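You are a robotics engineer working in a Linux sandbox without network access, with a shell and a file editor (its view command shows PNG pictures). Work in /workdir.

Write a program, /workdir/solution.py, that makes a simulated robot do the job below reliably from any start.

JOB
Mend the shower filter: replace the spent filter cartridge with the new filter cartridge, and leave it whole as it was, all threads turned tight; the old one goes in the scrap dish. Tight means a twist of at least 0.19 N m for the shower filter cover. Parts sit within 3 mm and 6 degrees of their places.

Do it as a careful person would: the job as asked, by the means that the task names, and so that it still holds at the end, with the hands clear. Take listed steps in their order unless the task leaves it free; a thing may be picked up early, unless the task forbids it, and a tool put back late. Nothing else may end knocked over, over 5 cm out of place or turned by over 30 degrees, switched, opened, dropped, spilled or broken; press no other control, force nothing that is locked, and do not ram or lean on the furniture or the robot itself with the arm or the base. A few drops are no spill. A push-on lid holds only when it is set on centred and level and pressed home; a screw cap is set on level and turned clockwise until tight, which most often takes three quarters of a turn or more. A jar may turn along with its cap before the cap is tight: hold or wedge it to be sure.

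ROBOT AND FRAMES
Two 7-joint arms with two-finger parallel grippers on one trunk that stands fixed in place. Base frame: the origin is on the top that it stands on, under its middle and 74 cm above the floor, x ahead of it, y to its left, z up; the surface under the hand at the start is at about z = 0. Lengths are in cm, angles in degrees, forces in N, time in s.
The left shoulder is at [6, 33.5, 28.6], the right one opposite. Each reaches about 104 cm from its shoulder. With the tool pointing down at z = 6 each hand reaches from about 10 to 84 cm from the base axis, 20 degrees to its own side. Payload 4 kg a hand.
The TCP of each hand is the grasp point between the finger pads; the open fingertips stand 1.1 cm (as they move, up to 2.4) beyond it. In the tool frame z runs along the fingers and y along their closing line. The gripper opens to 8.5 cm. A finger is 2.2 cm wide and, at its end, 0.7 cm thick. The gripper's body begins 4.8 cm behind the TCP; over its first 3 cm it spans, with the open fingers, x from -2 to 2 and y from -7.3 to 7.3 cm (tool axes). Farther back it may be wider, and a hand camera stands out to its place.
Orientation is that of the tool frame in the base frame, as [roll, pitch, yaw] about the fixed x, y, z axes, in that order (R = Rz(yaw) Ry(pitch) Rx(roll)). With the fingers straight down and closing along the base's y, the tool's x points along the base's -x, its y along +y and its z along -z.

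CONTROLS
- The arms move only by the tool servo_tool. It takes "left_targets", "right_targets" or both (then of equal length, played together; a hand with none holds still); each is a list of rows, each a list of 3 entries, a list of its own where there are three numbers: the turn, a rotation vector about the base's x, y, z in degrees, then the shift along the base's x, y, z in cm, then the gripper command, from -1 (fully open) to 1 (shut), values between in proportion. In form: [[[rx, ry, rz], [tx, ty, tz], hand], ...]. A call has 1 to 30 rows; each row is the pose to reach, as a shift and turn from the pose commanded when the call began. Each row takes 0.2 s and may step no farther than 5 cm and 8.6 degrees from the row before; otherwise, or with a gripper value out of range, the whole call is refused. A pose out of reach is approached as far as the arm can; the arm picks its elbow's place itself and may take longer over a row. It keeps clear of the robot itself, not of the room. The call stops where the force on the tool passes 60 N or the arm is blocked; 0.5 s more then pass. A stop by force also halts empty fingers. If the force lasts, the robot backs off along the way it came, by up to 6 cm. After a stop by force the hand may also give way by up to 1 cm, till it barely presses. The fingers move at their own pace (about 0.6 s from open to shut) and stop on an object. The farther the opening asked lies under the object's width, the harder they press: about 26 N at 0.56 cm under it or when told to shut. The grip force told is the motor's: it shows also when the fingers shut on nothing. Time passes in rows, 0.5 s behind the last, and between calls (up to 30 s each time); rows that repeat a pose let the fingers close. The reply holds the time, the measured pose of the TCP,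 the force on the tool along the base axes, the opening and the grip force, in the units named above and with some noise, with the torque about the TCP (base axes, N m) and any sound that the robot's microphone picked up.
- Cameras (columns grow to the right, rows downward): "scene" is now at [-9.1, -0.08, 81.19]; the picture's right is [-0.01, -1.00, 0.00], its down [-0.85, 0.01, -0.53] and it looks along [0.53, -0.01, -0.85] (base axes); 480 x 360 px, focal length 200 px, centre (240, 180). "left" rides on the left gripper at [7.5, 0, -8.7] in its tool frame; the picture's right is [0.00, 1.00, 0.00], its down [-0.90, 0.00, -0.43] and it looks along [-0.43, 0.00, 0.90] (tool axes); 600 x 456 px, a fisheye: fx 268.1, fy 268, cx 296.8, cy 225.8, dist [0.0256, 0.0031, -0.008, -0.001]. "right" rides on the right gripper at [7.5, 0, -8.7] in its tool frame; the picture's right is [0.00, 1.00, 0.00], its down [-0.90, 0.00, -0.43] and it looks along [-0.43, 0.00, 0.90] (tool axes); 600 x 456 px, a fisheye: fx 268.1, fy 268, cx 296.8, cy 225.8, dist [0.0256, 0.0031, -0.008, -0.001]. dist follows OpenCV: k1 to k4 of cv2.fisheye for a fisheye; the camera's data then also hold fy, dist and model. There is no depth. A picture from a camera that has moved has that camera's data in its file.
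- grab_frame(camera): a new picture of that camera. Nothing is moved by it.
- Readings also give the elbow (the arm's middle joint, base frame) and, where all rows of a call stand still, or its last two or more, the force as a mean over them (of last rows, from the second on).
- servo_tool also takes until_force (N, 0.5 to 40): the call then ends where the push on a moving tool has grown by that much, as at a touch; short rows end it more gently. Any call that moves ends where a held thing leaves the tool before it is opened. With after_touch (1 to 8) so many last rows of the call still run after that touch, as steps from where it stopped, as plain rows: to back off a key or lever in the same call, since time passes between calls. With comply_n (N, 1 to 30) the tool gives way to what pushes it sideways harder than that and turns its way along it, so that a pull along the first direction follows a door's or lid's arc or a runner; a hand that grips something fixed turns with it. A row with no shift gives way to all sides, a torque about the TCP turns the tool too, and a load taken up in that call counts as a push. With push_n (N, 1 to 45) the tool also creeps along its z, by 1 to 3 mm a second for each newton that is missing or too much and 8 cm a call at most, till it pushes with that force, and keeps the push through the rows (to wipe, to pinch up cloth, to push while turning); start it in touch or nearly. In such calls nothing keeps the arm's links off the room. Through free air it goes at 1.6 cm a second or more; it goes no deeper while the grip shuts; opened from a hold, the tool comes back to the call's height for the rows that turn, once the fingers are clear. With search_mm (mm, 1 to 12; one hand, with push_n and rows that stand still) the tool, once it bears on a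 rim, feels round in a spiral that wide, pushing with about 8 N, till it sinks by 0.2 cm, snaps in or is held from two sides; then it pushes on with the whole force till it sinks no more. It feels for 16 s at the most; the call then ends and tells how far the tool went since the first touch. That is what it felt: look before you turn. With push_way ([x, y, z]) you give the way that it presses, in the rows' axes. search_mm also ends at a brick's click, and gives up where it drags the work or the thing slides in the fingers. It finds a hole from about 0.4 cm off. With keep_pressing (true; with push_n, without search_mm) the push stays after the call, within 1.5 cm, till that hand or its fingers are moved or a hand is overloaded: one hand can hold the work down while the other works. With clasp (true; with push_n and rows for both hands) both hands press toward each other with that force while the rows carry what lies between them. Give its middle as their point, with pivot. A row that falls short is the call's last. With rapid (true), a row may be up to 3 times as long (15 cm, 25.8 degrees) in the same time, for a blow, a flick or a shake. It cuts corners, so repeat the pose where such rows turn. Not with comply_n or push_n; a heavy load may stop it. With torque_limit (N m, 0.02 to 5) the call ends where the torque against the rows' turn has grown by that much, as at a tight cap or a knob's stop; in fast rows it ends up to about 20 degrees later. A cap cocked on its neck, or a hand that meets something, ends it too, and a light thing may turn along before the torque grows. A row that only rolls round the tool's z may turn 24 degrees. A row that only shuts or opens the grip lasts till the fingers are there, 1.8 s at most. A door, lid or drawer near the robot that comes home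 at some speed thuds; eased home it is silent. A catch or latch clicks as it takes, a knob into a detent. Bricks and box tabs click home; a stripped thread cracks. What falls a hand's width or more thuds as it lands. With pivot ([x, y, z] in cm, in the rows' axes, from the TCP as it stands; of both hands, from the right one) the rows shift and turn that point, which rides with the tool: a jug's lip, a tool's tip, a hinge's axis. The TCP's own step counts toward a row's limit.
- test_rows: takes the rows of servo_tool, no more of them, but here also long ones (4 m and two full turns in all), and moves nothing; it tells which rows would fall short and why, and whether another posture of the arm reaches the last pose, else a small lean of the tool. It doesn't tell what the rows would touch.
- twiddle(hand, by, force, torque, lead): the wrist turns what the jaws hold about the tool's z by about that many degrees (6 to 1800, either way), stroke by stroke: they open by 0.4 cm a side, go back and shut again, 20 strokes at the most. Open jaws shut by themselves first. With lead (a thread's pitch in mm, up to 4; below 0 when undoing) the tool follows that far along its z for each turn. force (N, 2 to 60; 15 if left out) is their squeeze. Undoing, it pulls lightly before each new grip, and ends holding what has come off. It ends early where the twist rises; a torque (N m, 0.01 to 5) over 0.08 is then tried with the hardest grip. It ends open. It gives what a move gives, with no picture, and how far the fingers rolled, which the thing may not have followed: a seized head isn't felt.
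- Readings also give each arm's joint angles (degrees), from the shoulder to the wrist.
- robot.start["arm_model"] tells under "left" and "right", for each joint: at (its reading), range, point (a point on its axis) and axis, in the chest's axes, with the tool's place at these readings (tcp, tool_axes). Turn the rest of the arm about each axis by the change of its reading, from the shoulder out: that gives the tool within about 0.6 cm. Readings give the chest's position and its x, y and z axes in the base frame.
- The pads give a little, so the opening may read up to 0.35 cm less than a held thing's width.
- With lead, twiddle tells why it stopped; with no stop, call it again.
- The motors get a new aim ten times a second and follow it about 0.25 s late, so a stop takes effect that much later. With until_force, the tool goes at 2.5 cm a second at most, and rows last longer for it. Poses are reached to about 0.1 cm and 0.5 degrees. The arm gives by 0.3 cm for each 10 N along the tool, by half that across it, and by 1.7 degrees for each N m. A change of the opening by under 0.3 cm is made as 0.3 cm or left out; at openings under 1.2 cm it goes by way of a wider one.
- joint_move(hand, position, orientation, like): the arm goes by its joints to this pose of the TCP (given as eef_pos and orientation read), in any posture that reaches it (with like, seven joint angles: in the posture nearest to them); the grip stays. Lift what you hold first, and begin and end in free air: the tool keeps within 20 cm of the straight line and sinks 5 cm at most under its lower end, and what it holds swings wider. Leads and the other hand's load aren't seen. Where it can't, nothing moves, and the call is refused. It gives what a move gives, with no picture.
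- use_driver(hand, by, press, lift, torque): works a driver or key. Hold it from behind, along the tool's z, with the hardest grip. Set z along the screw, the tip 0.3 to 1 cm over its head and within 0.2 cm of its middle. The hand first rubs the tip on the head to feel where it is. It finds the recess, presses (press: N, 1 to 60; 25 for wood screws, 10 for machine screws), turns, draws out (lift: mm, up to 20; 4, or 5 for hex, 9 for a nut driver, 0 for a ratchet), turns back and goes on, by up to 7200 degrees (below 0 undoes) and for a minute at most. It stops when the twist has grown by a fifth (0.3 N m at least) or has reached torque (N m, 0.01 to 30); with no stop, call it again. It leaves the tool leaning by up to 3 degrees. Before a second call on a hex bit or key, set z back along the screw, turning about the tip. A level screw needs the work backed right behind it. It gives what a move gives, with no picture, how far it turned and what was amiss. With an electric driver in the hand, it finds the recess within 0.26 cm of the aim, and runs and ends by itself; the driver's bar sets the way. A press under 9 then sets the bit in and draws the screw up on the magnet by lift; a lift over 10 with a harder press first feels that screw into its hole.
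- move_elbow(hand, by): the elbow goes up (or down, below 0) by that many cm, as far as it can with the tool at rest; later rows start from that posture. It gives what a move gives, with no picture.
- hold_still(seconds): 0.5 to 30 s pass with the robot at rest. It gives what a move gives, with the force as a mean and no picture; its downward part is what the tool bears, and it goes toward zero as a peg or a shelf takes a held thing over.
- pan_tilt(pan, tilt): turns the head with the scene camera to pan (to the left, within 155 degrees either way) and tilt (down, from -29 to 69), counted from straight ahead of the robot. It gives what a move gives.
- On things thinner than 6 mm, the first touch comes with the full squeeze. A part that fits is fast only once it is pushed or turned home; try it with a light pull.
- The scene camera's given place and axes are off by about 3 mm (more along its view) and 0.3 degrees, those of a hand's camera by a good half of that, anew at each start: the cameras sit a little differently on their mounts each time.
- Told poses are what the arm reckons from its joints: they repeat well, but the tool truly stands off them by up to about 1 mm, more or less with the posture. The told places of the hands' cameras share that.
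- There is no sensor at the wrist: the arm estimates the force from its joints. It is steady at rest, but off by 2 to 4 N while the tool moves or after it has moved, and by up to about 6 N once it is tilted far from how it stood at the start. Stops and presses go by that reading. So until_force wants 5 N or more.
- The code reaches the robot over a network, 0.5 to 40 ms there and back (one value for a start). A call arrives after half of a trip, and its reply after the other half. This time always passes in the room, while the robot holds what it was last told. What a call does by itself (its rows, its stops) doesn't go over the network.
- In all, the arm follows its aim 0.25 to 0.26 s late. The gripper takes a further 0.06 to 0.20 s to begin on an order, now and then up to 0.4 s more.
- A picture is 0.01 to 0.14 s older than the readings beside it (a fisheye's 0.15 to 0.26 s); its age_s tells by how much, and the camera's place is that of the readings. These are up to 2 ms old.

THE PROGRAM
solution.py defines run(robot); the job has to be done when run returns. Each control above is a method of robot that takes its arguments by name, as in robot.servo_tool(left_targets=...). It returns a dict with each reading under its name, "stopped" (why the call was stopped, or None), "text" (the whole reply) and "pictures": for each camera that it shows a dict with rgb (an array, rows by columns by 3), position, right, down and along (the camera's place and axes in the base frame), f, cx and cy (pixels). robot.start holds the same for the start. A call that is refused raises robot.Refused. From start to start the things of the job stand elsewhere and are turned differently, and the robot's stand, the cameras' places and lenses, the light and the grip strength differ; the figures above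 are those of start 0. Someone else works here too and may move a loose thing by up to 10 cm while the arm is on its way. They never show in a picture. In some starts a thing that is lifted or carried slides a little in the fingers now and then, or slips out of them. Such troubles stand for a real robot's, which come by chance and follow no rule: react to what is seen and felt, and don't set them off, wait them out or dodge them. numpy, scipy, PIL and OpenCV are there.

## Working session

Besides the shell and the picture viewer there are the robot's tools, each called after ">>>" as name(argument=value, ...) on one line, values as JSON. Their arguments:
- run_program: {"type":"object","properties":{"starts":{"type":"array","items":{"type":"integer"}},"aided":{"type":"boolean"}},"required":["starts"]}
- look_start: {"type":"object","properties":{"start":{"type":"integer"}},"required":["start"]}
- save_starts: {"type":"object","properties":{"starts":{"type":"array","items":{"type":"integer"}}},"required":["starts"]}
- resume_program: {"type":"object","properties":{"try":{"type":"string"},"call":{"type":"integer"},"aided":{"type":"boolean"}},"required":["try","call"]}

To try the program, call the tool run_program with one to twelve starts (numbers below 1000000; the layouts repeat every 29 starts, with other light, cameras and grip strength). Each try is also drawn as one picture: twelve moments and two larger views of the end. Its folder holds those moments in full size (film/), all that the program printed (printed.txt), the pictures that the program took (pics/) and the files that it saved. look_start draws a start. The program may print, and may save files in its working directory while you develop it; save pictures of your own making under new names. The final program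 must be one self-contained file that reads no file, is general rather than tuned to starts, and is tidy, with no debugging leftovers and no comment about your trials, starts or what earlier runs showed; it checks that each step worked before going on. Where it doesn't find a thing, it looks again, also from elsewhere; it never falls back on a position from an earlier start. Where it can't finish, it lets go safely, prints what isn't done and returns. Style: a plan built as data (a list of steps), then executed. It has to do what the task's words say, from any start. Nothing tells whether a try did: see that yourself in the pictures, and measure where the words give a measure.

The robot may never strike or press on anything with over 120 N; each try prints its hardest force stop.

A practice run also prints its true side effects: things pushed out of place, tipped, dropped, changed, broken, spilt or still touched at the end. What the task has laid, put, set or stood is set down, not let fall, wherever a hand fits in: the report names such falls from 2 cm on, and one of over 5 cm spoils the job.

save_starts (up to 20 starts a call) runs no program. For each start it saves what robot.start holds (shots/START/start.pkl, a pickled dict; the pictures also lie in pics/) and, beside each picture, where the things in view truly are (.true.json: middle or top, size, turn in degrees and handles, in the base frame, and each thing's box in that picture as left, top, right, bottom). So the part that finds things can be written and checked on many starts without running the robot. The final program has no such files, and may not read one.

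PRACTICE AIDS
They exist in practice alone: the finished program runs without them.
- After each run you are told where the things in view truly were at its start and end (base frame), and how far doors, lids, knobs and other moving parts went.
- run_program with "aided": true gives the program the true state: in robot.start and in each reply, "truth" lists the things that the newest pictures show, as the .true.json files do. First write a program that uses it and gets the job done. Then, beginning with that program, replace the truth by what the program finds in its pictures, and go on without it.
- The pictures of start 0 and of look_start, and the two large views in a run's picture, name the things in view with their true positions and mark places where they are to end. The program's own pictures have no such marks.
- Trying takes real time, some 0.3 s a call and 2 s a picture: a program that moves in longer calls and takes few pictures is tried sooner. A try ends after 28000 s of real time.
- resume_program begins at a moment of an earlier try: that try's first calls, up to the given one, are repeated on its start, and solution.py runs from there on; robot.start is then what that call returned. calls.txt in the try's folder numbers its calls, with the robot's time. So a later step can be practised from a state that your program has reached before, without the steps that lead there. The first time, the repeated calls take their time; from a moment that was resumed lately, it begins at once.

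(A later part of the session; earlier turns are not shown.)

```bash
cd /workdir; cat > layouts.py <<'E'
import json,glob,pickle,numpy as np
for s in range(40):
    T={}
    for f in glob.glob(f'shots/{s}/pics/*.true.json'):
        for t in json.load(open(f))['things']: T[t['name']]=t
    d=pickle.load(open(f'shots/{s}/start.pkl','rb'))
    print('---',s,'L',d['left_eef_pos'],d['left_orientation'],'R',d['right_eef_pos'],d['right_orientation'],d['head pan, tilt'])
    for n in sorted(T):
        t=T[n]
        print('   ',n.ljust(28),t.get('centre',t.get('top')),t['size'],t['yaw'],t.get('foot_top_z'), t.get('tilt') or '')
E
python3 layouts.py | head -270
```

```text
--- 0 L [43.44, 15.13, 35.74] [-180.0, 0.0, 180.0] R [44.6, -31.09, 25.72] [-179.9, 0.1, 179.9] [-0.7, 57.9]
    new filter cartridge         [31.3, 3.8, 2.9] [4.2, 4.2, 4.0] -104.0 [0.9, 4.9] 
    scrap                        [25.7, 15.8, 1.3] [10.4, 8.4] 135.0 None 
    scrap dish                   [25.7, 15.8, 2.2] [11.0, 9.0, 2.5] 135.0 [0.9, 3.4] 
    shower filter base           [55.8, -13.5, 4.8] [6.0, 6.0, 7.8] 135.0 [0.9, 8.7] 
    shower filter cover          [55.8, -13.5, 6.8] [5.8, 5.8, 8.2] 135.0 [2.7, 10.9] 
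    shower filter leaflet        [29.7, -22.7, 13.3] [42.0, 19.3, 26.5] 125.0 [0.0, 26.5] 
    shower filter work board     [41.4, -2.5, 0.9] [84.0, 14.0, 1.8] 135.0 [0.0, 1.8] 
--- 1 L [43.53, 14.93, 27.39] [179.9, 0.0, -180.0] R [40.82, -21.2, 34.94] [-180.0, 0.1, 180.0] [7.3, 50.3]
    new filter cartridge         [40.6, 1.3, 2.9] [4.2, 4.2, 4.0] -143.0 [0.9, 4.9] 
    scrap                        [25.7, 15.8, 1.3] [10.4, 8.4] 135.0 None 
    scrap dish                   [25.7, 15.8, 2.2] [11.0, 9.0, 2.5] 135.0 [0.9, 3.4] 
    shower filter base           [55.8, -13.5, 4.8] [6.0, 6.0, 7.8] 135.0 [0.9, 8.7] 
    shower filter cover          [55.8, -13.5, 6.8] [5.8, 5.8, 8.2] 135.0 [2.7, 10.9] 
    shower filter leaflet        [33.6, -27.0, 13.3] [42.0, 19.3, 26.5] 127.0 [0.0, 26.5] 
    shower filter work board     [41.4, -2.5, 0.9] [84.0, 14.0, 1.8] 135.0 [0.0, 1.8] 
--- 2 L [43.43, 15.04, 25.82] [-180.0, 0.0, 179.9] R [49.93, -33.56, 25.82] [180.0, 0.1, 179.9] [27.0, 67.4]
    new filter cartridge         [42.5, -2.0, 2.4] [4.2, 4.2, 4.0] -175.0 [-0.3, 5.1] 15
    scrap                        [54.7, 20.3, 1.3] [10.4, 8.4] 45.0 None 
    scrap dish                   [54.7, 20.3, 2.2] [11.0, 9.0, 2.5] 45.0 [0.9, 3.4] 
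    shower filter base           [25.4, -9.8, 4.8] [6.0, 6.0, 7.8] 45.0 [0.9, 8.7] 
    shower filter cover          [25.4, -9.8, 6.8] [5.8, 5.8, 8.2] 45.0 [2.7, 10.9] 
    shower filter leaflet        [24.8, 25.8, 13.3] [42.0, 19.3, 26.5] 52.0 [0.0, 26.5] 
    shower filter work board     [36.4, 4.6, 0.9] [84.0, 14.0, 1.8] 45.0 [0.0, 1.8] 
--- 3 L [44.99, 9.51, 29.64] [180.0, 0.0, 180.0] R [50.26, -28.77, 31.95] [180.0, 0.2, 179.9] [12.0, 49.0]
    new filter cartridge         [47.2, -1.2, 2.9] [4.2, 4.2, 4.0] 36.0 [0.9, 4.9] 
    scrap                        [61.7, 20.3, 1.3] [10.4, 8.4] 45.0 None 
    scrap dish                   [61.7, 20.3, 2.2] [11.0, 9.0, 2.5] 45.0 [0.9, 3.4] 
    shower filter base           [32.5, -9.8, 4.8] [6.0, 6.0, 7.8] 45.0 [0.9, 8.7] 
    shower filter cover          [32.5, -9.8, 6.8] [5.8, 5.8, 8.2] 45.0 [2.7, 10.9] 
    shower filter leaflet        [27.3, 24.9, 13.3] [42.0, 19.3, 26.5] 55.0 [0.0, 26.5] 
    shower filter work board     [43.5, 4.6, 0.9] [84.0, 14.0, 1.8] 45.0 [0.0, 1.8] 
--- 4 L [43.55, 14.9, 31.3] [179.9, 0.0, -179.9] R [48.47, -24.64, 25.63] [179.9, 0.1, -180.0] [-0.8, 55.8]
    new filter cartridge         [49.5, 11.9, 2.9] [4.2, 4.2, 4.0] 89.0 [0.9, 4.9] 
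    scrap                        [61.7, 20.3, 1.3] [10.4, 8.4] 45.0 None 
    scrap dish                   [61.7, 20.3, 2.2] [11.0, 9.0, 2.5] 45.0 [0.9, 3.4] 
    shower filter base           [32.5, -9.8, 4.8] [6.0, 6.0, 7.8] 45.0 [0.9, 8.7] 
    shower filter cover          [32.5, -9.8, 6.8] [5.8, 5.8, 8.2] 45.0 [2.7, 10.9] 
    shower filter leaflet        [24.4, 14.8, 13.3] [42.0, 19.3, 26.5] 45.0 [0.0, 26.5] 
    shower filter work board     [43.5, 4.6, 0.9] [84.0, 14.0, 1.8] 45.0 [0.0, 1.8] 
--- 5 L [44.75, 10.39, 25.65] [-180.0, 0.0, 180.0] R [52.73, -39.63, 25.67] [179.9, 0.2, 179.8] [5.7, 58.8]
    new filter cartridge         [35.2, -3.1, 2.9] [4.2, 4.2, 4.0] 161.0 [0.9, 4.9] 
    scrap                        [39.3, 23.0, 1.3] [10.4, 8.4] 90.0 None 
    scrap dish                   [39.3, 23.0, 2.2] [11.0, 9.0, 2.5] 90.0 [0.9, 3.4] 
    shower filter base           [39.9, -19.0, 4.8] [6.0, 6.0, 7.8] 90.0 [0.9, 8.7] 
    shower filter cover          [39.9, -19.0, 6.8] [5.8, 5.8, 8.2] 90.0 [2.7, 10.9] 
    shower filter leaflet        [16.0, 3.9, 13.3] [42.0, 19.3, 26.5] 91.0 [0.0, 26.5] 
    shower filter work board     [37.5, -1.0, 0.9] [84.0, 14.0, 1.8] 90.0 [0.0, 1.8] 
--- 6 L [40.3, 45.4, 27.94] [-179.9, -0.1, 179.9] R [37.62, -0.54, 29.22] [-180.0, 0.0, 179.8] [-2.6, 67.4]
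    new filter cartridge         [21.1, 0.8, 2.9] [4.2, 4.2, 4.0] -18.0 [0.9, 4.9] 
    scrap                        [20.7, -23.0, 1.3] [10.4, 8.4] -90.0 None 
    scrap dish                   [20.7, -23.0, 2.2] [11.0, 9.0, 2.5] -90.0 [0.9, 3.4] 
    shower filter base           [20.1, 19.0, 4.8] [6.0, 6.0, 7.8] -90.0 [0.9, 8.7] 
    shower filter cover          [20.1, 19.0, 6.8] [5.8, 5.8, 8.2] -90.0 [2.7, 10.9] 
    shower filter leaflet        [48.2, -5.9, 13.3] [42.0, 19.3, 26.5] -90.0 [0.0, 26.5] 
    shower filter work board     [22.5, 1.0, 0.9] [84.0, 14.0, 1.8] -90.0 [0.0, 1.8] 
--- 7 L [45.17, 8.61, 29.06] [-180.0, 0.0, -180.0] R [47.11, -27.19, 34.22] [-179.9, 0.0, 179.9] [13.8, 50.0]
    new filter cartridge         [35.9, 10.6, 2.9] [4.2, 4.2, 4.0] 4.0 [0.9, 4.9] 
    scrap                        [25.7, 15.8, 1.3] [10.4, 8.4] 135.0 None 
    scrap dish                   [25.7, 15.8, 2.2] [11.0, 9.0, 2.5] 135.0 [0.9, 3.4] 
    shower filter base           [55.8, -13.5, 4.8] [6.0, 6.0, 7.8] 135.0 [0.9, 8.7] 
    shower filter cover          [55.8, -13.5, 6.8] [5.8, 5.8, 8.2] 135.0 [2.7, 10.9] 
    shower filter leaflet        [33.2, -23.5, 13.3] [42.0, 19.3, 26.5] 136.0 [0.0, 26.5] 
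    shower filter work board     [41.4, -2.5, 0.9] [84.0, 14.0, 1.8] 135.0 [0.0, 1.8] 
--- 8 L [45.77, 4.39, 36.23] [-180.0, 0.0, -180.0] R [45.49, -37.19, 29.0] [180.0, 0.0, -180.0] [5.1, 57.6]
    new filter cartridge         [44.4, 2.3, 2.9] [4.2, 4.2, 4.0] 74.0 [0.9, 4.9] 
    scrap                        [39.3, 23.0, 1.3] [10.4, 8.4] 90.0 None 
    scrap dish                   [39.3, 23.0, 2.2] [11.0, 9.0, 2.5] 90.0 [0.9, 3.4] 
    shower filter base           [39.9, -19.0, 4.8] [6.0, 6.0, 7.8] 90.0 [0.9, 8.7] 
    shower filter cover          [39.9, -19.0, 6.8] [5.8, 5.8, 8.2] 90.0 [2.7, 10.9] 
    shower filter leaflet        [17.2, -2.3, 13.3] [42.0, 19.3, 26.5] 94.0 [0.0, 26.5] 
    shower filter work board     [37.5, -1.0, 0.9] [84.0, 14.0, 1.8] 90.0 [0.0, 1.8] 
--- 9 L [44.34, 11.96, 29.0] [-180.0, -0.1, 180.0] R [48.57, -30.87, 26.89] [179.9, 0.1, 180.0] [0.0, 58.2]
    new filter cartridge         [38.3, 13.4, 2.4] [4.2, 4.2, 4.0] 45.0 [0.0, 4.9] 15
    scrap                        [25.7, 15.8, 1.3] [10.4, 8.4] 135.0 None 
    scrap dish                   [25.7, 15.8, 2.2] [11.0, 9.0, 2.5] 135.0 [0.9, 3.4] 
    shower filter base           [55.8, -13.5, 4.8] [6.0, 6.0, 7.8] 135.0 [0.9, 8.7] 
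    shower filter cover          [55.8, -13.5, 6.8] [5.8, 5.8, 8.2] 135.0 [2.7, 10.9] 
    shower filter leaflet        [25.3, -21.4, 13.3] [42.0, 19.3, 26.5] 136.0 [0.0, 26.5] 
    shower filter work board     [41.4, -2.5, 0.9] [84.0, 14.0, 1.8] 135.0 [0.0, 1.8] 
--- 10 L [38.19, 43.03, 34.31] [-179.9, 0.0, -179.9] R [37.61, 1.3, 28.37] [180.0, 0.0, 179.9] [-8.3, 68.8]
    new filter cartridge         [28.1, 1.9, 2.9] [4.2, 4.2, 4.0] 37.0 [0.9, 4.9] 
    scrap                        [25.7, -18.0, 1.3] [10.4, 8.4] -90.0 None 
    scrap dish                   [25.7, -18.0, 2.2] [11.0, 9.0, 2.5] -90.0 [0.9, 3.4] 
    shower filter base           [25.1, 24.0, 4.8] [6.0, 6.0, 7.8] -90.0 [0.9, 8.7] 
    shower filter cover          [25.1, 24.0, 6.8] [5.8, 5.8, 8.2] -90.0 [2.7, 10.9] 
    shower filter leaflet        [50.5, 1.5, 13.3] [42.0, 19.3, 26.5] -103.0 [0.0, 26.5] 
    shower filter work board     [27.5, 6.0, 0.9] [84.0, 14.0, 1.8] -90.0 [0.0, 1.8] 
--- 11 L [45.0, 9.61, 26.99] [-180.0, 0.0, 180.0] R [37.25, -26.96, 35.85] [-180.0, 0.0, -180.0] [17.0, 64.7]
    new filter cartridge         [34.3, 2.8, 2.9] [4.2, 4.2, 4.0] 95.0 [0.9, 4.9] 
    scrap                        [25.7, 15.8, 1.3] [10.4, 8.4] 135.0 None 
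    scrap dish                   [25.7, 15.8, 2.2] [11.0, 9.0, 2.5] 135.0 [0.9, 3.4] 
    shower filter base           [55.8, -13.5, 4.8] [6.0, 6.0, 7.8] 135.0 [0.9, 8.7] 
    shower filter cover          [55.8, -13.5, 6.8] [5.8, 5.8, 8.2] 135.0 [2.7, 10.9] 
    shower filter leaflet        [29.1, -19.1, 13.3] [42.0, 19.3, 26.5] 140.0 [0.0, 26.5] 
    shower filter work board     [41.4, -2.5, 0.9] [84.0, 14.0, 1.8] 135.0 [0.0, 1.8] 
--- 12 L [43.77, 13.94, 33.34] [179.9, 0.0, 179.8] R [46.99, -27.35, 27.86] [179.9, 0.0, -180.0] [8.3, 54.1]
    new filter cartridge         [42.9, 0.7, 2.9] [4.2, 4.2, 4.0] 15.0 [0.9, 4.9] 
    scrap                        [25.7, 15.8, 1.3] [10.4, 8.4] 135.0 None 
    scrap dish                   [25.7, 15.8, 2.2] [11.0, 9.0, 2.5] 135.0 [0.9, 3.4] 
    shower filter base           [55.8, -13.5, 4.8] [6.0, 6.0, 7.8] 135.0 [0.9, 8.7] 
    shower filter cover          [55.8, -13.5, 6.8] [5.8, 5.8, 8.2] 135.0 [2.7, 10.9] 
    shower filter leaflet        [28.4, -26.4, 13.3] [42.0, 19.3, 26.5] 143.0 [0.0, 26.5] 
    shower filter work board     [41.4, -2.5, 0.9] [84.0, 14.0, 1.8] 135.0 [0.0, 1.8] 
--- 13 L [43.63, 14.48, 26.09] [180.0, 0.0, -179.9] R [37.88, -26.05, 34.4] [180.0, 0.0, 180.0] [-14.8, 64.7]
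    new filter cartridge         [33.2, 0.5, 2.9] [4.2, 4.2, 4.0] -127.0 [0.9, 4.9] 
    scrap                        [54.7, 20.3, 1.3] [10.4, 8.4] 45.0 None 
    scrap dish                   [54.7, 20.3, 2.2] [11.0, 9.0, 2.5] 45.0 [0.9, 3.4] 
    shower filter base           [25.4, -9.8, 4.8] [6.0, 6.0, 7.8] 45.0 [0.9, 8.7] 
    shower filter cover          [25.4, -9.8, 6.8] [5.8, 5.8, 8.2] 45.0 [2.7, 10.9] 
    shower filter leaflet        [28.9, 25.8, 13.3] [42.0, 19.3, 26.5] 48.0 [0.0, 26.5] 
    shower filter work board     [36.4, 4.6, 0.9] [84.0, 14.0, 1.8] 45.0 [0.0, 1.8] 
--- 14 L [54.15, 4.08, 30.16] [-179.9, 0.1, 179.9] R [34.63, -30.25, 35.42] [179.9, 0.0, -180.0] [-2.8, 47.9]
    new filter cartridge         [39.7, -7.8, 2.9] [4.2, 4.2, 4.0] 154.0 [0.9, 4.9] 
    scrap                        [73.0, -9.3, 1.3] [10.4, 8.4] 0.0 None 
    scrap dish                   [73.0, -9.3, 2.2] [11.0, 9.0, 2.5] 0.0 [0.9, 3.4] 
    shower filter base           [31.0, -9.9, 4.8] [6.0, 6.0, 7.8] 0.0 [0.9, 8.7] 
    shower filter cover          [31.0, -9.9, 6.8] [5.8, 5.8, 8.2] 0.0 [2.7, 10.9] 
    shower filter leaflet        [60.8, 12.7, 13.3] [42.0, 19.3, 26.5] 3.0 [0.0, 26.5] 
    shower filter work board     [49.0, -7.5, 0.9] [84.0, 14.0, 1.8] 0.0 [0.0, 1.8] 
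--- 15 L [41.12, 63.06, 31.82] [180.0, 0.0, 179.9] R [37.14, 6.0, 33.43] [179.9, 0.0, 179.9] [-0.8, 65.4]
    new filter cartridge         [24.2, 16.4, 2.9] [4.2, 4.2, 4.0] 68.0 [0.9, 4.9] 
    scrap                        [25.7, -18.0, 1.3] [10.4, 8.4] -90.0 None 
    scrap dish                   [25.7, -18.0, 2.2] [11.0, 9.0, 2.5] -90.0 [0.9, 3.4] 
    shower filter base           [25.1, 24.0, 4.8] [6.0, 6.0, 7.8] -90.0 [0.9, 8.7] 
    shower filter cover          [25.1, 24.0, 6.8] [5.8, 5.8, 8.2] -90.0 [2.7, 10.9] 
    shower filter leaflet        [53.5, 9.7, 13.3] [42.0, 19.3, 26.5] -105.0 [0.0, 26.5] 
    shower filter work board     [27.5, 6.0, 0.9] [84.0, 14.0, 1.8] -90.0 [0.0, 1.8] 
--- 16 L [43.01, 45.55, 25.96] [180.0, 0.1, 179.8] R [37.42, 4.07, 29.37] [180.0, 0.0, 179.9] [13.5, 65.2]
    new filter cartridge         [18.4, 11.9, 2.4] [4.2, 4.2, 4.0] -33.0 [-0.2, 5.1] 14
    scrap                        [25.7, -18.0, 1.3] [10.4, 8.4] -90.0 None 
    scrap dish                   [25.7, -18.0, 2.2] [11.0, 9.0, 2.5] -90.0 [0.9, 3.4] 
    shower filter base           [25.1, 24.0, 4.8] [6.0, 6.0, 7.8] -90.0 [0.9, 8.7] 
    shower filter cover          [25.1, 24.0, 6.8] [5.8, 5.8, 8.2] -90.0 [2.7, 10.9] 
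    shower filter leaflet        [50.7, 7.7, 13.3] [42.0, 19.3, 26.5] -88.0 [0.0, 26.5] 
    shower filter work board     [27.5, 6.0, 0.9] [84.0, 14.0, 1.8] -90.0 [0.0, 1.8] 
--- 17 L [45.27, 8.07, 29.57] [180.0, 0.0, -180.0] R [45.74, -45.56, 35.49] [180.0, 0.0, 180.0] [-5.5, 55.6]
    new filter cartridge         [48.1, 2.4, 2.9] [4.2, 4.2, 4.0] -102.0 [0.9, 4.9] 
    scrap                        [44.3, 18.0, 1.3] [10.4, 8.4] 90.0 None 
    scrap dish                   [44.3, 18.0, 2.2] [11.0, 9.0, 2.5] 90.0 [0.9, 3.4] 
    shower filter base           [44.9, -24.0, 4.8] [6.0, 6.0, 7.8] 90.0 [0.9, 8.7] 
    shower filter cover          [44.9, -24.0, 6.8] [5.8, 5.8, 8.2] 90.0 [2.7, 10.9] 
    shower filter leaflet        [17.4, -1.9, 13.3] [42.0, 19.3, 26.5] 91.0 [0.0, 26.5] 
    shower filter work board     [42.5, -6.0, 0.9] [84.0, 14.0, 1.8] 90.0 [0.0, 1.8] 
--- 18 L [36.6, 8.62, 33.62] [-179.8, -0.1, -180.0] R [46.2, -28.62, 29.24] [-180.0, 0.1, 179.9] [2.1, 58.3]
    new filter cartridge         [46.9, -9.8, 2.9] [4.2, 4.2, 4.0] 146.0 [0.9, 4.9] 
    scrap                        [25.7, 15.8, 1.3] [10.4, 8.4] 135.0 None 
    scrap dish                   [25.7, 15.8, 2.2] [11.0, 9.0, 2.5] 135.0 [0.9, 3.4] 
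    shower filter base           [55.8, -13.5, 4.8] [6.0, 6.0, 7.8] 135.0 [0.9, 8.7] 
    shower filter cover          [55.8, -13.5, 6.8] [5.8, 5.8, 8.2] 135.0 [2.7, 10.9] 
    shower filter leaflet        [27.0, -18.9, 13.3] [42.0, 19.3, 26.5] 144.0 [0.0, 26.5] 
    shower filter work board     [41.4, -2.5, 0.9] [84.0, 14.0, 1.8] 135.0 [0.0, 1.8] 
--- 19 L [36.38, 45.66, 36.05] [-180.0, 0.0, -180.0] R [36.93, 7.18, 36.25] [-180.0, 0.0, 179.9] [11.3, 64.7]
    new filter cartridge         [27.1, 6.5, 2.9] [4.2, 4.2, 4.0] -110.0 [0.9, 4.9] 
    scrap                        [25.7, -18.0, 1.3] [10.4, 8.4] -90.0 None 
    scrap dish                   [25.7, -18.0, 2.2] [11.0, 9.0, 2.5] -90.0 [0.9, 3.4] 
    shower filter base           [25.1, 24.0, 4.8] [6.0, 6.0, 7.8] -90.0 [0.9, 8.7] 
    shower filter cover          [25.1, 24.0, 6.8] [5.8, 5.8, 8.2] -90.0 [2.7, 10.9] 
    shower filter leaflet        [49.6, -5.0, 13.3] [42.0, 19.3, 26.5] -80.0 [0.0, 26.5] 
    shower filter work board     [27.5, 6.0, 0.9] [84.0, 14.0, 1.8] -90.0 [0.0, 1.8] 
--- 20 L [45.83, 3.63, 36.28] [-179.9, 0.0, -179.9] R [45.61, -45.21, 29.76] [-180.0, 0.0, 180.0] [-2.4, 55.3]
    new filter cartridge         [44.8, -15.6, 2.9] [4.2, 4.2, 4.0] 157.0 [0.9, 4.9] 
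    scrap                        [44.3, 18.0, 1.3] [10.4, 8.4] 90.0 None 
    scrap dish                   [44.3, 18.0, 2.2] [11.0, 9.0, 2.5] 90.0 [0.9, 3.4] 
    shower filter base           [44.9, -24.0, 4.8] [6.0, 6.0, 7.8] 90.0 [0.9, 8.7] 
    shower filter cover          [44.9, -24.0, 6.8] [5.8, 5.8, 8.2] 90.0 [2.7, 10.9] 
    shower filter leaflet        [18.3, 2.6, 13.3] [42.0, 19.3, 26.5] 92.0 [0.0, 26.5] 
    shower filter work board     [42.5, -6.0, 0.9] [84.0, 14.0, 1.8] 90.0 [0.0, 1.8] 
--- 21 L [43.71, 14.15, 27.28] [180.0, 0.0, -180.0] R [45.77, -29.39, 32.02] [180.0, 0.1, 179.9] [3.6, 58.0]
    new filter cartridge         [44.5, -3.3, 2.9] [4.2, 4.2, 4.0] 159.0 [0.9, 4.9] 
    scrap                        [25.7, 15.8, 1.3] [10.4, 8.4] 135.0 None 
    scrap dish                   [25.7, 15.8, 2.2] [11.0, 9.0, 2.5] 135.0 [0.9, 3.4] 
    shower filter base           [55.8, -13.5, 4.8] [6.0, 6.0, 7.8] 135.0 [0.9, 8.7] 
    shower filter cover          [55.8, -13.5, 6.8] [5.8, 5.8, 8.2] 135.0 [2.7, 10.9] 
    shower filter leaflet        [23.2, -19.2, 13.3] [42.0, 19.3, 26.5] 126.0 [0.0, 26.5] 
    shower filter work board     [41.4, -2.5, 0.9] [84.0, 14.0, 1.8] 135.0 [0.0, 1.8] 
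--- 22 L [54.22, 3.77, 28.82] [-180.0, 0.0, 180.0] R [51.0, -58.86, 25.58] [-180.0, 0.0, -179.9] [-37.4, 62.8]
    new filter cartridge         [36.9, -18.9, 2.9] [4.2, 4.2, 4.0] 124.0 [0.9, 4.9] 
    scrap                        [68.0, -14.3, 1.3] [10.4, 8.4] 0.0 None 
    scrap dish                   [68.0, -14.3, 2.2] [11.0, 9.0, 2.5] 0.0 [0.9, 3.4] 
    shower filter base           [26.0, -14.9, 4.8] [6.0, 6.0, 7.8] 0.0 [0.9, 8.7] 
    shower filter cover          [26.0, -14.9, 6.8] [5.8, 5.8, 8.2] 0.0 [2.7, 10.9] 
    shower filter leaflet        [37.7, 9.0, 13.3] [42.0, 19.3, 26.5] -4.0 [0.0, 26.5] 
    shower filter work board     [44.0, -12.5, 0.9] [84.0, 14.0, 1.8] 0.0 [0.0, 1.8] 
--- 23 L [45.98, 1.14, 36.28] [-180.0, 0.0, 180.0] R [49.41, -47.58, 33.5] [180.0, 0.0, 180.0] [-24.5, 50.2]
    new filter cartridge         [37.0, -11.6, 2.9] [4.2, 4.2, 4.0] 89.0 [0.9, 4.9] 
    scrap                        [68.0, -14.3, 1.3] [10.4, 8.4] 0.0 None 
    scrap dish                   [68.0, -14.3, 2.2] [11.0, 9.0, 2.5] 0.0 [0.9, 3.4] 
    shower filter base           [26.0, -14.9, 4.8] [6.0, 6.0, 7.8] 0.0 [0.9, 8.7] 
    shower filter cover          [26.0, -14.9, 6.8] [5.8, 5.8, 8.2] 0.0 [2.7, 10.9] 
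    shower filter leaflet        [33.9, 10.5, 13.3] [42.0, 19.3, 26.5] 4.0 [0.0, 26.5] 
    shower filter work board     [44.0, -12.5, 0.9] [84.0, 14.0, 1.8] 0.0 [0.0, 1.8] 
--- 24 L [43.54, 14.82, 28.5] [-180.0, 0.0, 179.9] R [45.79, -29.36, 29.94] [-180.0, 0.2, -180.0] [20.3, 65.4]
    new filter cartridge         [50.3, -2.2, 2.9] [4.2, 4.2, 4.0] -20.0 [0.9, 4.9] 
    scrap                        [25.7, 15.8, 1.3] [10.4, 8.4] 135.0 None 
    scrap dish                   [25.7, 15.8, 2.2] [11.0, 9.0, 2.5] 135.0 [0.9, 3.4] 
    shower filter base           [55.8, -13.5, 4.8] [6.0, 6.0, 7.8] 135.0 [0.9, 8.7] 
    shower filter cover          [55.8, -13.5, 6.8] [5.8, 5.8, 8.2] 135.0 [2.7, 10.9] 
    shower filter leaflet        [34.4, -28.6, 13.3] [42.0, 19.3, 26.5] 144.0 [0.0, 26.5] 
    shower filter work board     [41.4, -2.5, 0.9] [84.0, 14.0, 1.8] 135.0 [0.0, 1.8] 
--- 25 L [45.98, -0.84, 36.25] [-179.9, -0.1, -179.9] R [47.5, -51.76, 30.45] [180.0, -0.1, -180.0] [-19.6, 59.6]
    new filter cartridge         [42.7, -11.0, 2.9] [4.2, 4.2, 4.0] 2.0 [0.9, 4.9] 
    scrap                        [68.0, -14.3, 1.3] [10.4, 8.4] 0.0 None 
    scrap dish                   [68.0, -14.3, 2.2] [11.0, 9.0, 2.5] 0.0 [0.9, 3.4] 
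    shower filter base           [26.0, -14.9, 4.8] [6.0, 6.0, 7.8] 0.0 [0.9, 8.7] 
    shower filter cover          [26.0, -14.9, 6.8] [5.8, 5.8, 8.2] 0.0 [2.7, 10.9] 
    shower filter leaflet        [45.6, 10.3, 13.3] [42.0, 19.3, 26.5] -10.0 [0.0, 26.5] 
    shower filter work board     [44.0, -12.5, 0.9] [84.0, 14.0, 1.8] 0.0 [0.0, 1.8] 
--- 26 L [36.75, 8.15, 34.04] [-180.0, 0.1, -179.9] R [46.45, -28.16, 27.25] [179.9, 0.1, -179.9] [-4.3, 54.0]
    new filter cartridge         [48.6, 1.7, 2.9] [4.2, 4.2, 4.0] -55.0 [0.9, 4.9] 
    scrap                        [61.7, 20.3, 1.3] [10.4, 8.4] 45.0 None 
    scrap dish                   [61.7, 20.3, 2.2] [11.0, 9.0, 2.5] 45.0 [0.9, 3.4] 
    shower filter base           [32.5, -9.8, 4.8] [6.0, 6.0, 7.8] 45.0 [0.9, 8.7] 
    shower filter cover          [32.5, -9.8, 6.8] [5.8, 5.8, 8.2] 45.0 [2.7, 10.9] 
    shower filter leaflet        [27.0, 23.6, 13.3] [42.0, 19.3, 26.5] 56.0 [0.0, 26.5] 
    shower filter work board     [43.5, 4.6, 0.9] [84.0, 14.0, 1.8] 45.0 [0.0, 1.8] 
--- 27 L [41.69, 61.1, 32.74] [180.0, 0.1, 179.9] R [37.58, 0.96, 32.35] [-179.9, 0.0, -180.0] [1.8, 65.7]
    new filter cartridge         [21.9, -3.4, 2.9] [4.2, 4.2, 4.0] -151.0 [0.9, 4.9] 
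    scrap                        [25.7, -18.0, 1.3] [10.4, 8.4] -90.0 None 
    scrap dish                   [25.7, -18.0, 2.2] [11.0, 9.0, 2.5] -90.0 [0.9, 3.4] 
    shower filter base           [25.1, 24.0, 4.8] [6.0, 6.0, 7.8] -90.0 [0.9, 8.7] 
    shower filter cover          [25.1, 24.0, 6.8] [5.8, 5.8, 8.2] -90.0 [2.7, 10.9] 
    shower filter leaflet        [52.8, 0.4, 13.3] [42.0, 19.3, 26.5] -101.0 [0.0, 26.5] 
    shower filter work board     [27.5, 6.0, 0.9] [84.0, 14.0, 1.8] -90.0 [0.0, 1.8] 
--- 28 L [45.91, -2.75, 36.31] [-179.9, 0.0, 180.0] R [39.25, -46.5, 35.51] [-180.0, 0.0, -180.0] [-13.2, 55.2]
    new filter cartridge         [57.6, -12.9, 2.9] [4.2, 4.2, 4.0] 111.0 [0.9, 4.9] 
    scrap                        [68.0, -14.3, 1.3] [10.4, 8.4] 0.0 None 
    scrap dish                   [68.0, -14.3, 2.2] [11.0, 9.0, 2.5] 0.0 [0.9, 3.4] 
    shower filter base           [26.0, -14.9, 4.8] [6.0, 6.0, 7.8] 0.0 [0.9, 8.7] 
    shower filter cover          [26.0, -14.9, 6.8] [5.8, 5.8, 8.2] 0.0 [2.7, 10.9] 
    shower filter leaflet        [49.9, 7.8, 13.3] [42.0, 19.3, 26.5] 5.0 [0.0, 26.5] 
    shower filter work board     [44.0, -12.5, 0.9] [84.0, 14.0, 1.8] 0.0 [0.0, 1.8] 
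--- 29 L [43.64, 14.2, 31.03] [-180.0, -0.1, 180.0] R [46.58, -28.09, 33.7] [179.9, 0.0, 179.9] [-0.3, 58.1]
    new filter cartridge         [31.3, 3.8, 2.9] [4.2, 4.2, 4.0] -104.0 [0.9, 4.9] 
    scrap                        [25.7, 15.8, 1.3] [10.4, 8.4] 135.0 None 
    scrap dish                   [25.7, 15.8, 2.2] [11.0, 9.0, 2.5] 135.0 [0.9, 3.4] 
    shower filter base           [55.8, -13.5, 4.8] [6.0, 6.0, 7.8] 135.0 [0.9, 8.7] 
    shower filter cover          [55.8, -13.5, 6.8] [5.8, 5.8, 8.2] 135.0 [2.7, 10.9] 
    shower filter leaflet        [29.7, -22.7, 13.3] [42.0, 19.3, 26.5] 125.0 [0.0, 26.5] 
    shower filter work board     [41.4, -2.5, 0.9] [84.0, 14.0, 1.8] 135.0 [0.0, 1.8] 
--- 30 L [44.39, 11.97, 28.16] [-179.9, 0.0, -179.9] R [46.57, -28.06, 36.15] [179.9, 0.1, 179.8] [11.1, 49.8]
    new filter cartridge         [40.6, 1.3, 2.9] [4.2, 4.2, 4.0] -144.0 [0.9, 4.9] 
    scrap                        [25.7, 15.8, 1.3] [10.4, 8.4] 135.0 None 
    scrap dish                   [25.7, 15.8, 2.2] [11.0, 9.0, 2.5] 135.0 [0.9, 3.4] 
    shower filter base           [55.8, -13.5, 4.8] [6.0, 6.0, 7.8] 135.0 [0.9, 8.7] 
    shower filter cover          [55.8, -13.5, 6.8] [5.8, 5.8, 8.2] 135.0 [2.7, 10.9] 
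    shower filter leaflet        [33.6, -27.0, 13.3] [42.0, 19.3, 26.5] 127.0 [0.0, 26.5] 
    shower filter work board     [41.4, -2.5, 0.9] [84.0, 14.0, 1.8] 135.0 [0.0, 1.8] 
--- 31 L [36.4, 9.48, 35.4] [180.0, 0.0, 180.0] R [49.88, -33.47, 24.41] [180.0, 0.0, -180.0] [-7.0, 67.3]
    new filter cartridge         [42.5, -2.0, 2.4] [4.2, 4.2, 4.0] -175.0 [-0.3, 5.1] 15
    scrap                        [54.7, 20.3, 1.3] [10.4, 8.4] 45.0 None 
    scrap dish                   [54.7, 20.3, 2.2] [11.0, 9.0, 2.5] 45.0 [0.9, 3.4] 
    shower filter base           [25.4, -9.8, 4.8] [6.0, 6.0, 7.8] 45.0 [0.9, 8.7] 
    shower filter cover          [25.4, -9.8, 6.8] [5.8, 5.8, 8.2] 45.0 [2.7, 10.9] 
    shower filter leaflet        [24.8, 25.8, 13.3] [42.0, 19.3, 26.5] 52.0 [0.0, 26.5] 
    shower filter work board     [36.4, 4.6, 0.9] [84.0, 14.0, 1.8] 45.0 [0.0, 1.8] 
--- 32 L [44.89, 9.98, 27.28] [180.0, 0.1, -180.0] R [53.76, -33.54, 25.69] [180.0, -0.1, -179.8] [14.0, 54.8]
    new filter cartridge         [47.2, -1.2, 2.9] [4.2, 4.2, 4.0] 36.0 [0.9, 4.9] 
    scrap                        [61.7, 20.3, 1.3] [10.4, 8.4] 45.0 None 
    scrap dish                   [61.7, 20.3, 2.2] [11.0, 9.0, 2.5] 45.0 [0.9, 3.4] 
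    shower filter base           [32.5, -9.8, 4.8] [6.0, 6.0, 7.8] 45.0 [0.9, 8.7] 
    shower filter cover          [32.5, -9.8, 6.8] [5.8, 5.8, 8.2] 45.0 [2.7, 10.9] 
    shower filter leaflet        [27.3, 24.9, 13.3] [42.0, 19.3, 26.5] 55.0 [0.0, 26.5] 
    shower filter work board     [43.5, 4.6, 0.9] [84.0, 14.0, 1.8] 45.0 [0.0, 1.8] 
--- 33 L [42.99, 16.34, 28.62] [-180.0, 0.0, -180.0] R [47.73, -26.07, 34.47] [180.0, 0.1, -179.9] [2.3, 53.2]
    new filter cartridge         [49.5, 11.9, 2.9] [4.2, 4.2, 4.0] 89.0 [0.9, 4.9] 
    scrap                        [61.7, 20.3, 1.3] [10.4, 8.4] 45.0 None 
    scrap dish                   [61.7, 20.3, 2.2] [11.0, 9.0, 2.5] 45.0 [0.9, 3.4] 
    shower filter base           [32.5, -9.8, 4.8] [6.0, 6.0, 7.8] 45.0 [0.9, 8.7] 
    shower filter cover          [32.5, -9.8, 6.8] [5.8, 5.8, 8.2] 45.0 [2.7, 10.9] Exception ignored on flushing sys.stdout:
BrokenPipeError: [Errno 32] Broken pipe
```

```bash
cd /workdir; cat > mont.py <<'E'
import sys,cv2,numpy as np
def mont(files,cols,out,scale=1.0,labels=None):
    ims=[cv2.imread(f) if isinstance(f,str) else f for f in files]
    ims=[cv2.resize(i,None,fx=scale,fy=scale,interpolation=cv2.INTER_AREA if scale<1 else cv2.INTER_CUBIC) for i in ims]
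    h=max(i.shape[0] for i in ims);w=max(i.shape[1] for i in ims)
    rows=(len(ims)+cols-1)//cols
    M=np.zeros((rows*h,cols*w,3),np.uint8)
    for k,i in enumerate(ims):
        if i.ndim==2: i=cv2.cvtColor(i,cv2.COLOR_GRAY2BGR)
        i=i.copy()
        cv2.putText(i,str(labels[k]) if labels else str(k),(4,14),0,0.5,(0,255,255),1)
        M[k//cols*h:k//cols*h+i.shape[0],k%cols*w:k%cols*w+i.shape[1]]=i
    cv2.imwrite(out,M)
if __name__=='__main__':
    mont(sys.argv[4:],int(sys.argv[2]),sys.argv[1],float(sys.argv[3]))
E
mkdir -p v; python3 -c "
from mont import mont
S=[0,2,3,5,6,9,10,14,16,17,22,25]
mont([f'shots/{s}/pics/000_scene.png' for s in S],4,'v/a.png',1,S)
S=[2,5,6,9,14,16]
mont([f'shots/{s}/pics/000_{c}.png' for s in S for c in ('left','right')],4,'v/b.png',0.8,[s for s in S for c in 'ab'])
"
```

```text
(no output)
```

View /workdir/v/a.png

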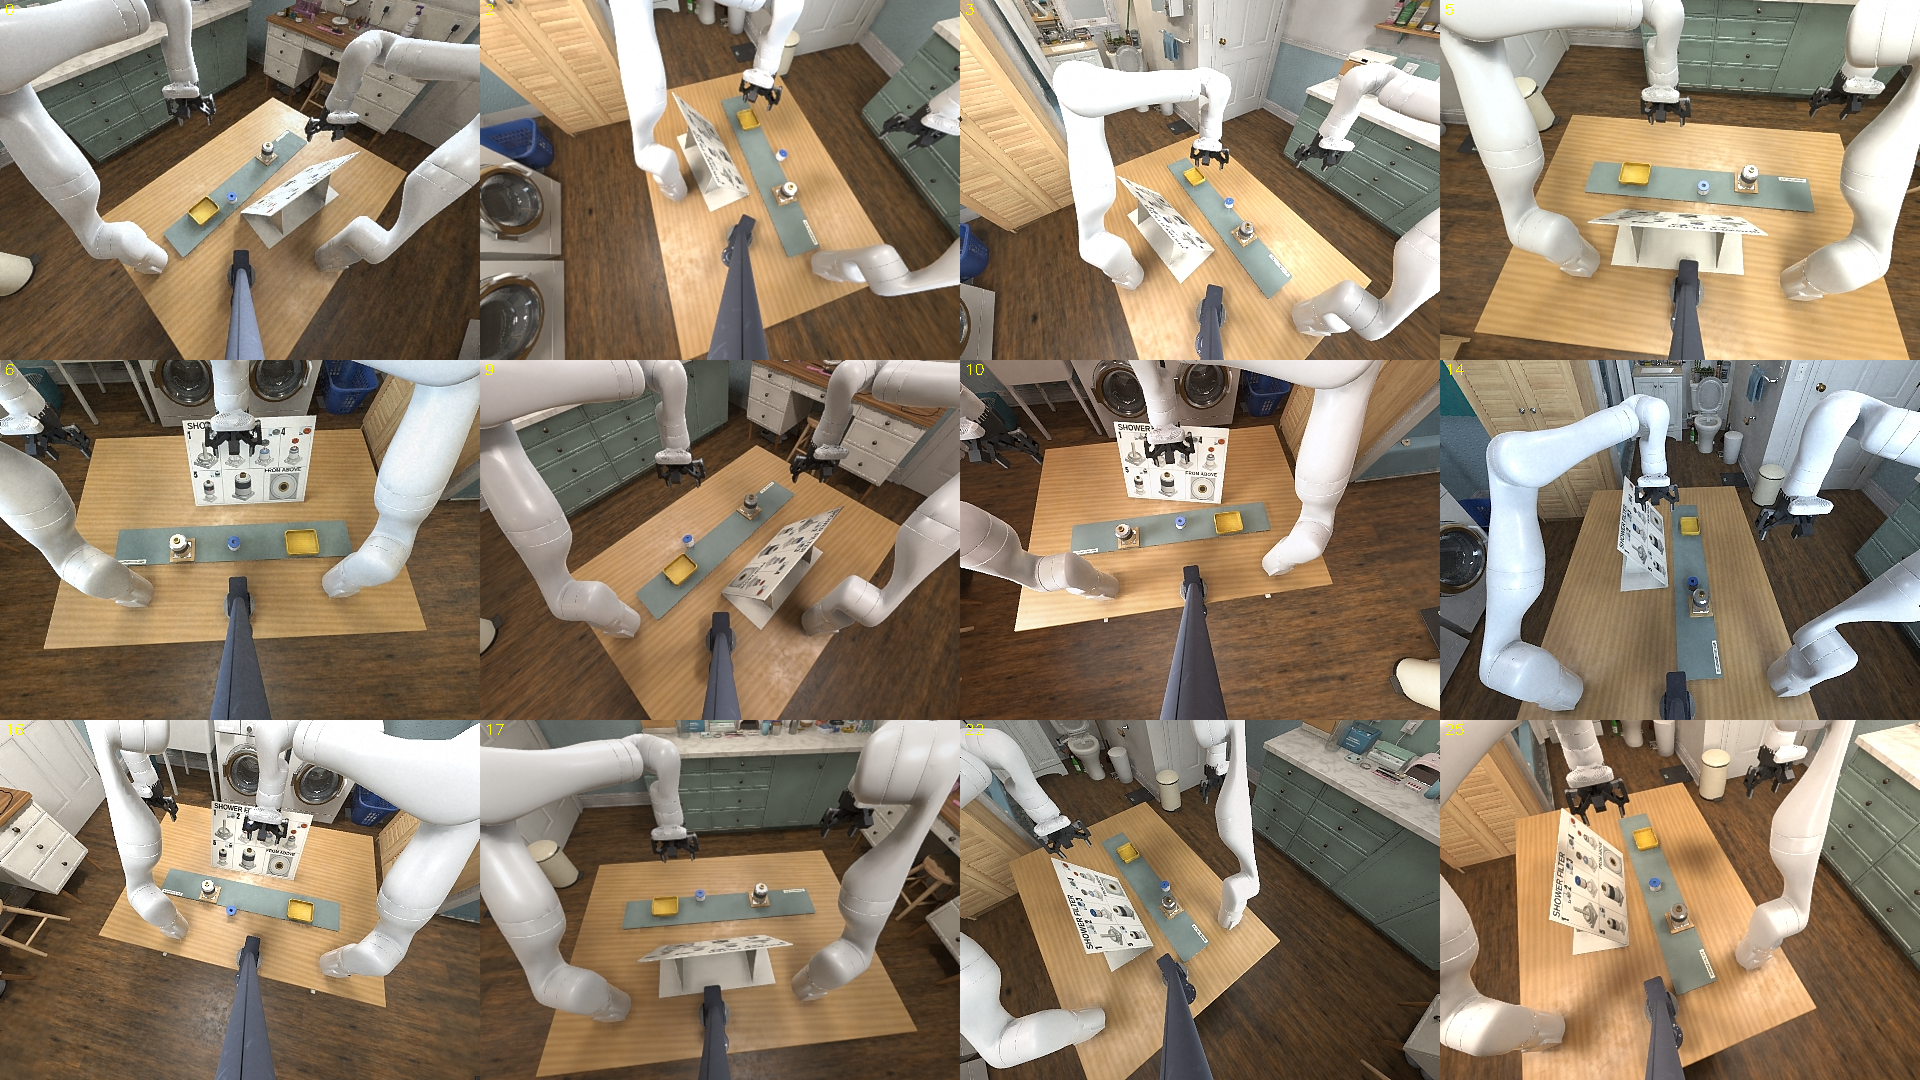

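View /workdir/v/b.png

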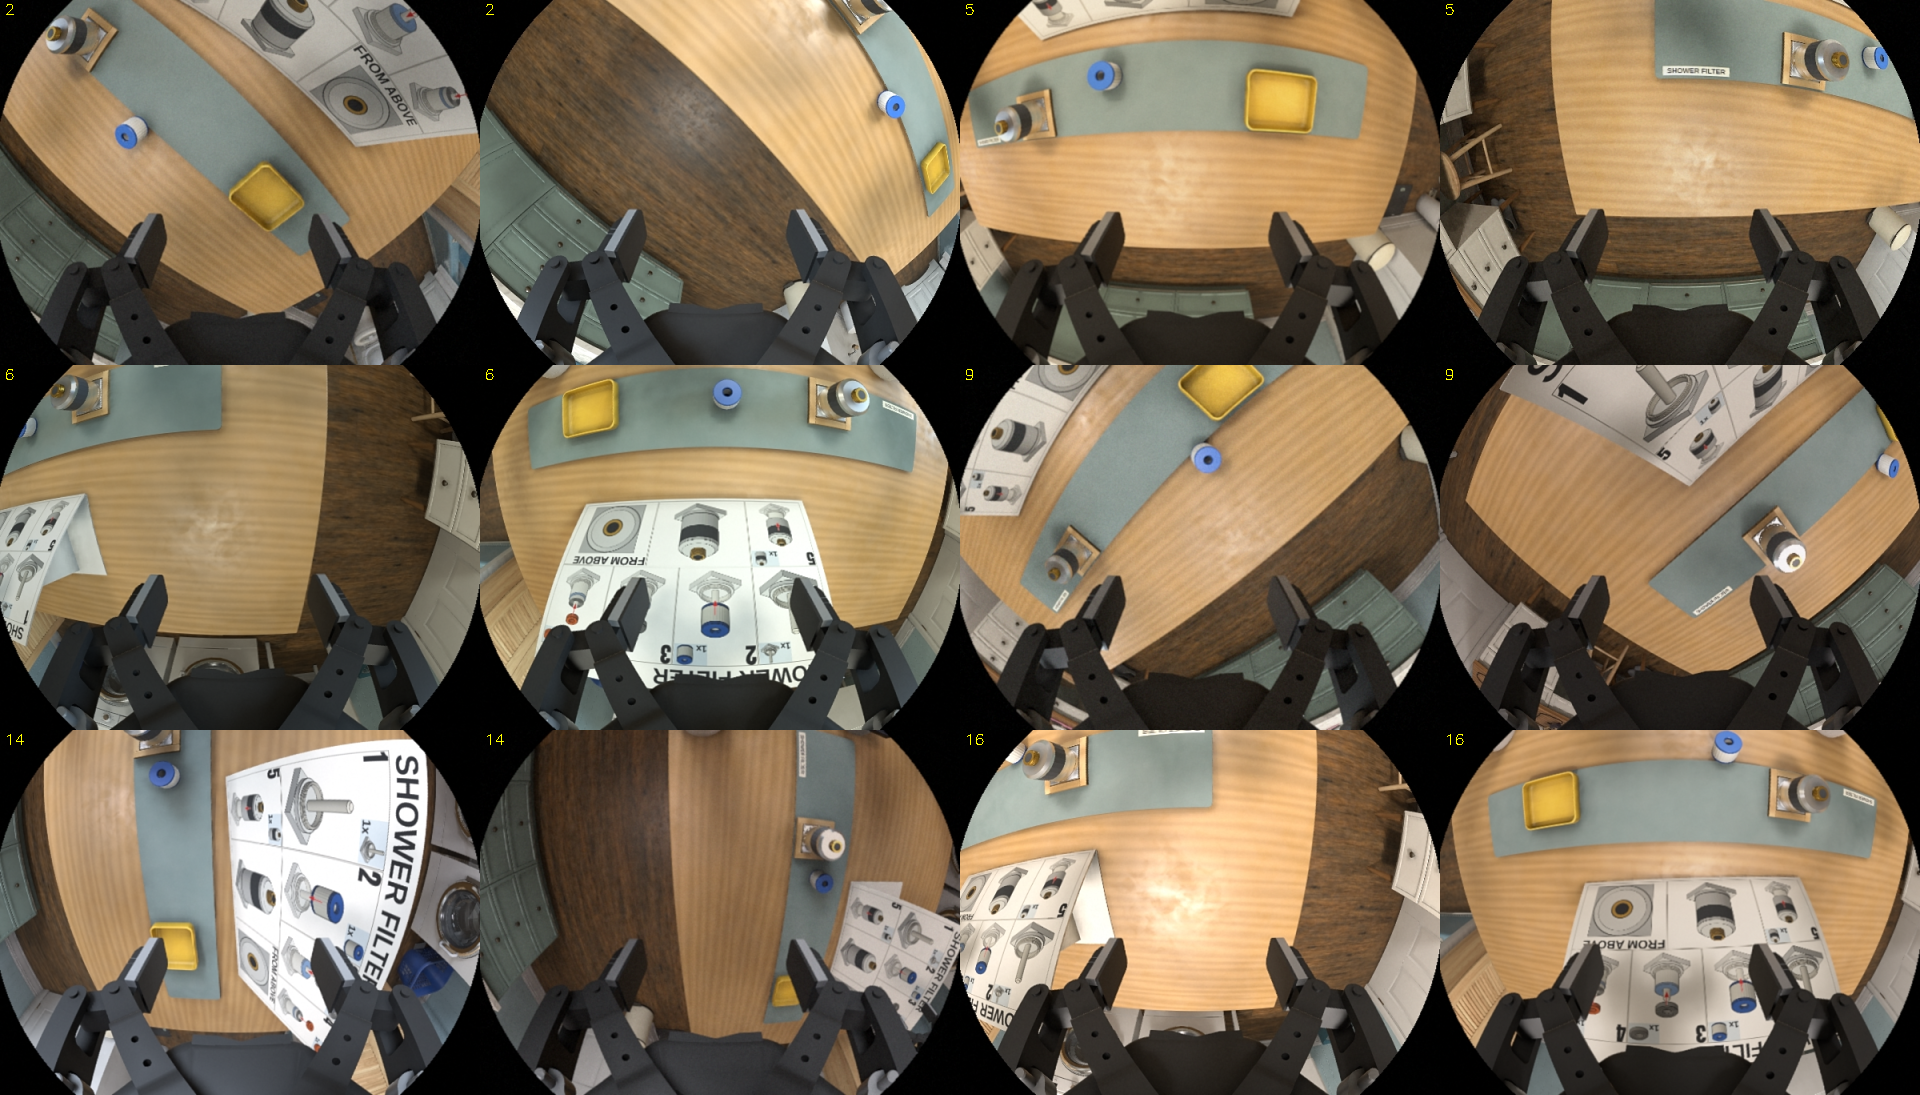

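```bash
cd /workdir; mkdir -p dev; cat > dev/lib0.py <<'E'
import numpy as np, cv2, pickle
from scipy.spatial.transform import Rotation as Rot

def down(yaw=0.0):
    return Rot.from_euler('z',yaw,degrees=True)*Rot.from_matrix(np.diag([-1.,1,-1]))

class Arm:
    def __init__(s,robot,side):
        s.r=robot; s.side=side; s.last=robot.start
        s.p=np.array(robot.start[side+'_eef_pos'],float)
        s.R=Rot.from_euler('xyz',robot.start[side+'_orientation'],degrees=True)
        s.g=-1.0 if robot.start[side+'_finger_gap']>8.3 else 1.0
    def sync(s,rep):
        s.last=rep
        s.p=np.array(rep[s.side+'_eef_pos'],float)
        s.R=Rot.from_euler('xyz',rep[s.side+'_orientation'],degrees=True)
    def show(s,tag=''):
        l=s.last;k=s.side
        print(tag,'t',l['time'],'p',l[k+'_eef_pos'],l[k+'_orientation'],'F',l[k+'_ft_force'],'T',l[k+'_ft_torque'],'gap',l[k+'_finger_gap'],'gf',l[k+'_gripper_force'],'J',l[k+'_joint angles'],'stop',l['stopped'])
    def move(s,p=None,R=None,g=None,step=3.0,astep=7.0,hold=1,**kw):
        p=s.p if p is None else np.array(p,float); R=s.R if R is None else R
        if g is not None: s.g=g
        while True:
            dp=p-s.p; rv=(R*s.R.inv()).as_rotvec(degrees=True)
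            n=max(1,int(np.ceil(max(np.linalg.norm(dp)/step,np.linalg.norm(rv)/astep))))
            m=min(n,30-hold)
            rows=[[list(map(float,rv*i/n)),list(map(float,dp*i/n)),float(s.g)] for i in range(1,m+1)]
            if m==n: rows+= [rows[-1]]*hold
            rep=s.r.servo_tool(**{s.side+'_targets':rows},**kw)
            s.last=rep
            if rep['stopped'] or kw:
                s.sync(rep); return rep
            s.p=s.p+dp*m/n; s.R=Rot.from_rotvec(rv*m/n,degrees=True)*s.R
            if m==n: return rep
    def pic(s,name=None,cam=None):
        cam=cam or s.side
        rep=s.r.grab_frame(camera=cam)
        P=rep['pictures'][cam]
        return P
def truth(rep,name):
    for t in rep.get('truth',[]) if not isinstance(rep.get('truth'),dict) else rep['truth']['things']:
        if t['name']==name: return t
E
cat > dev/e1.py <<'E'
def run(robot):
    print(robot.start.get('truth'))
    A=Arm(robot,'right')
    rep=A.move([37,-1,34]); print(rep.keys(), rep['pictures'].keys()); print(rep['text'])
    pit=Rot.from_euler('y',-35,degrees=True)
    A.move([32,-5,28],pit*down()); A.show(); A.pic()
    for y,z,x in [(-18,23,42),(-10,23,42),(-2,23,42),(6,23,42),(6,14,35),(-5,14,35),(-17,14,35)]:
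        A.move([x-1,y,z],pit*down()); A.show(); A.pic()
    A.move([30,-5,30],down())
    B=Arm(robot,'left')
    A.move([30,-25,30],down())
    B.move([24,19,28]); B.show(); B.pic()
    B.move([22,19,18]); B.show(); B.pic()
    B.move([21,19,14]); B.show(); B.pic()
    B.move([21,19,28]);
E
cat dev/lib0.py dev/e1.py > solution.py
```

```text
(no output)
```

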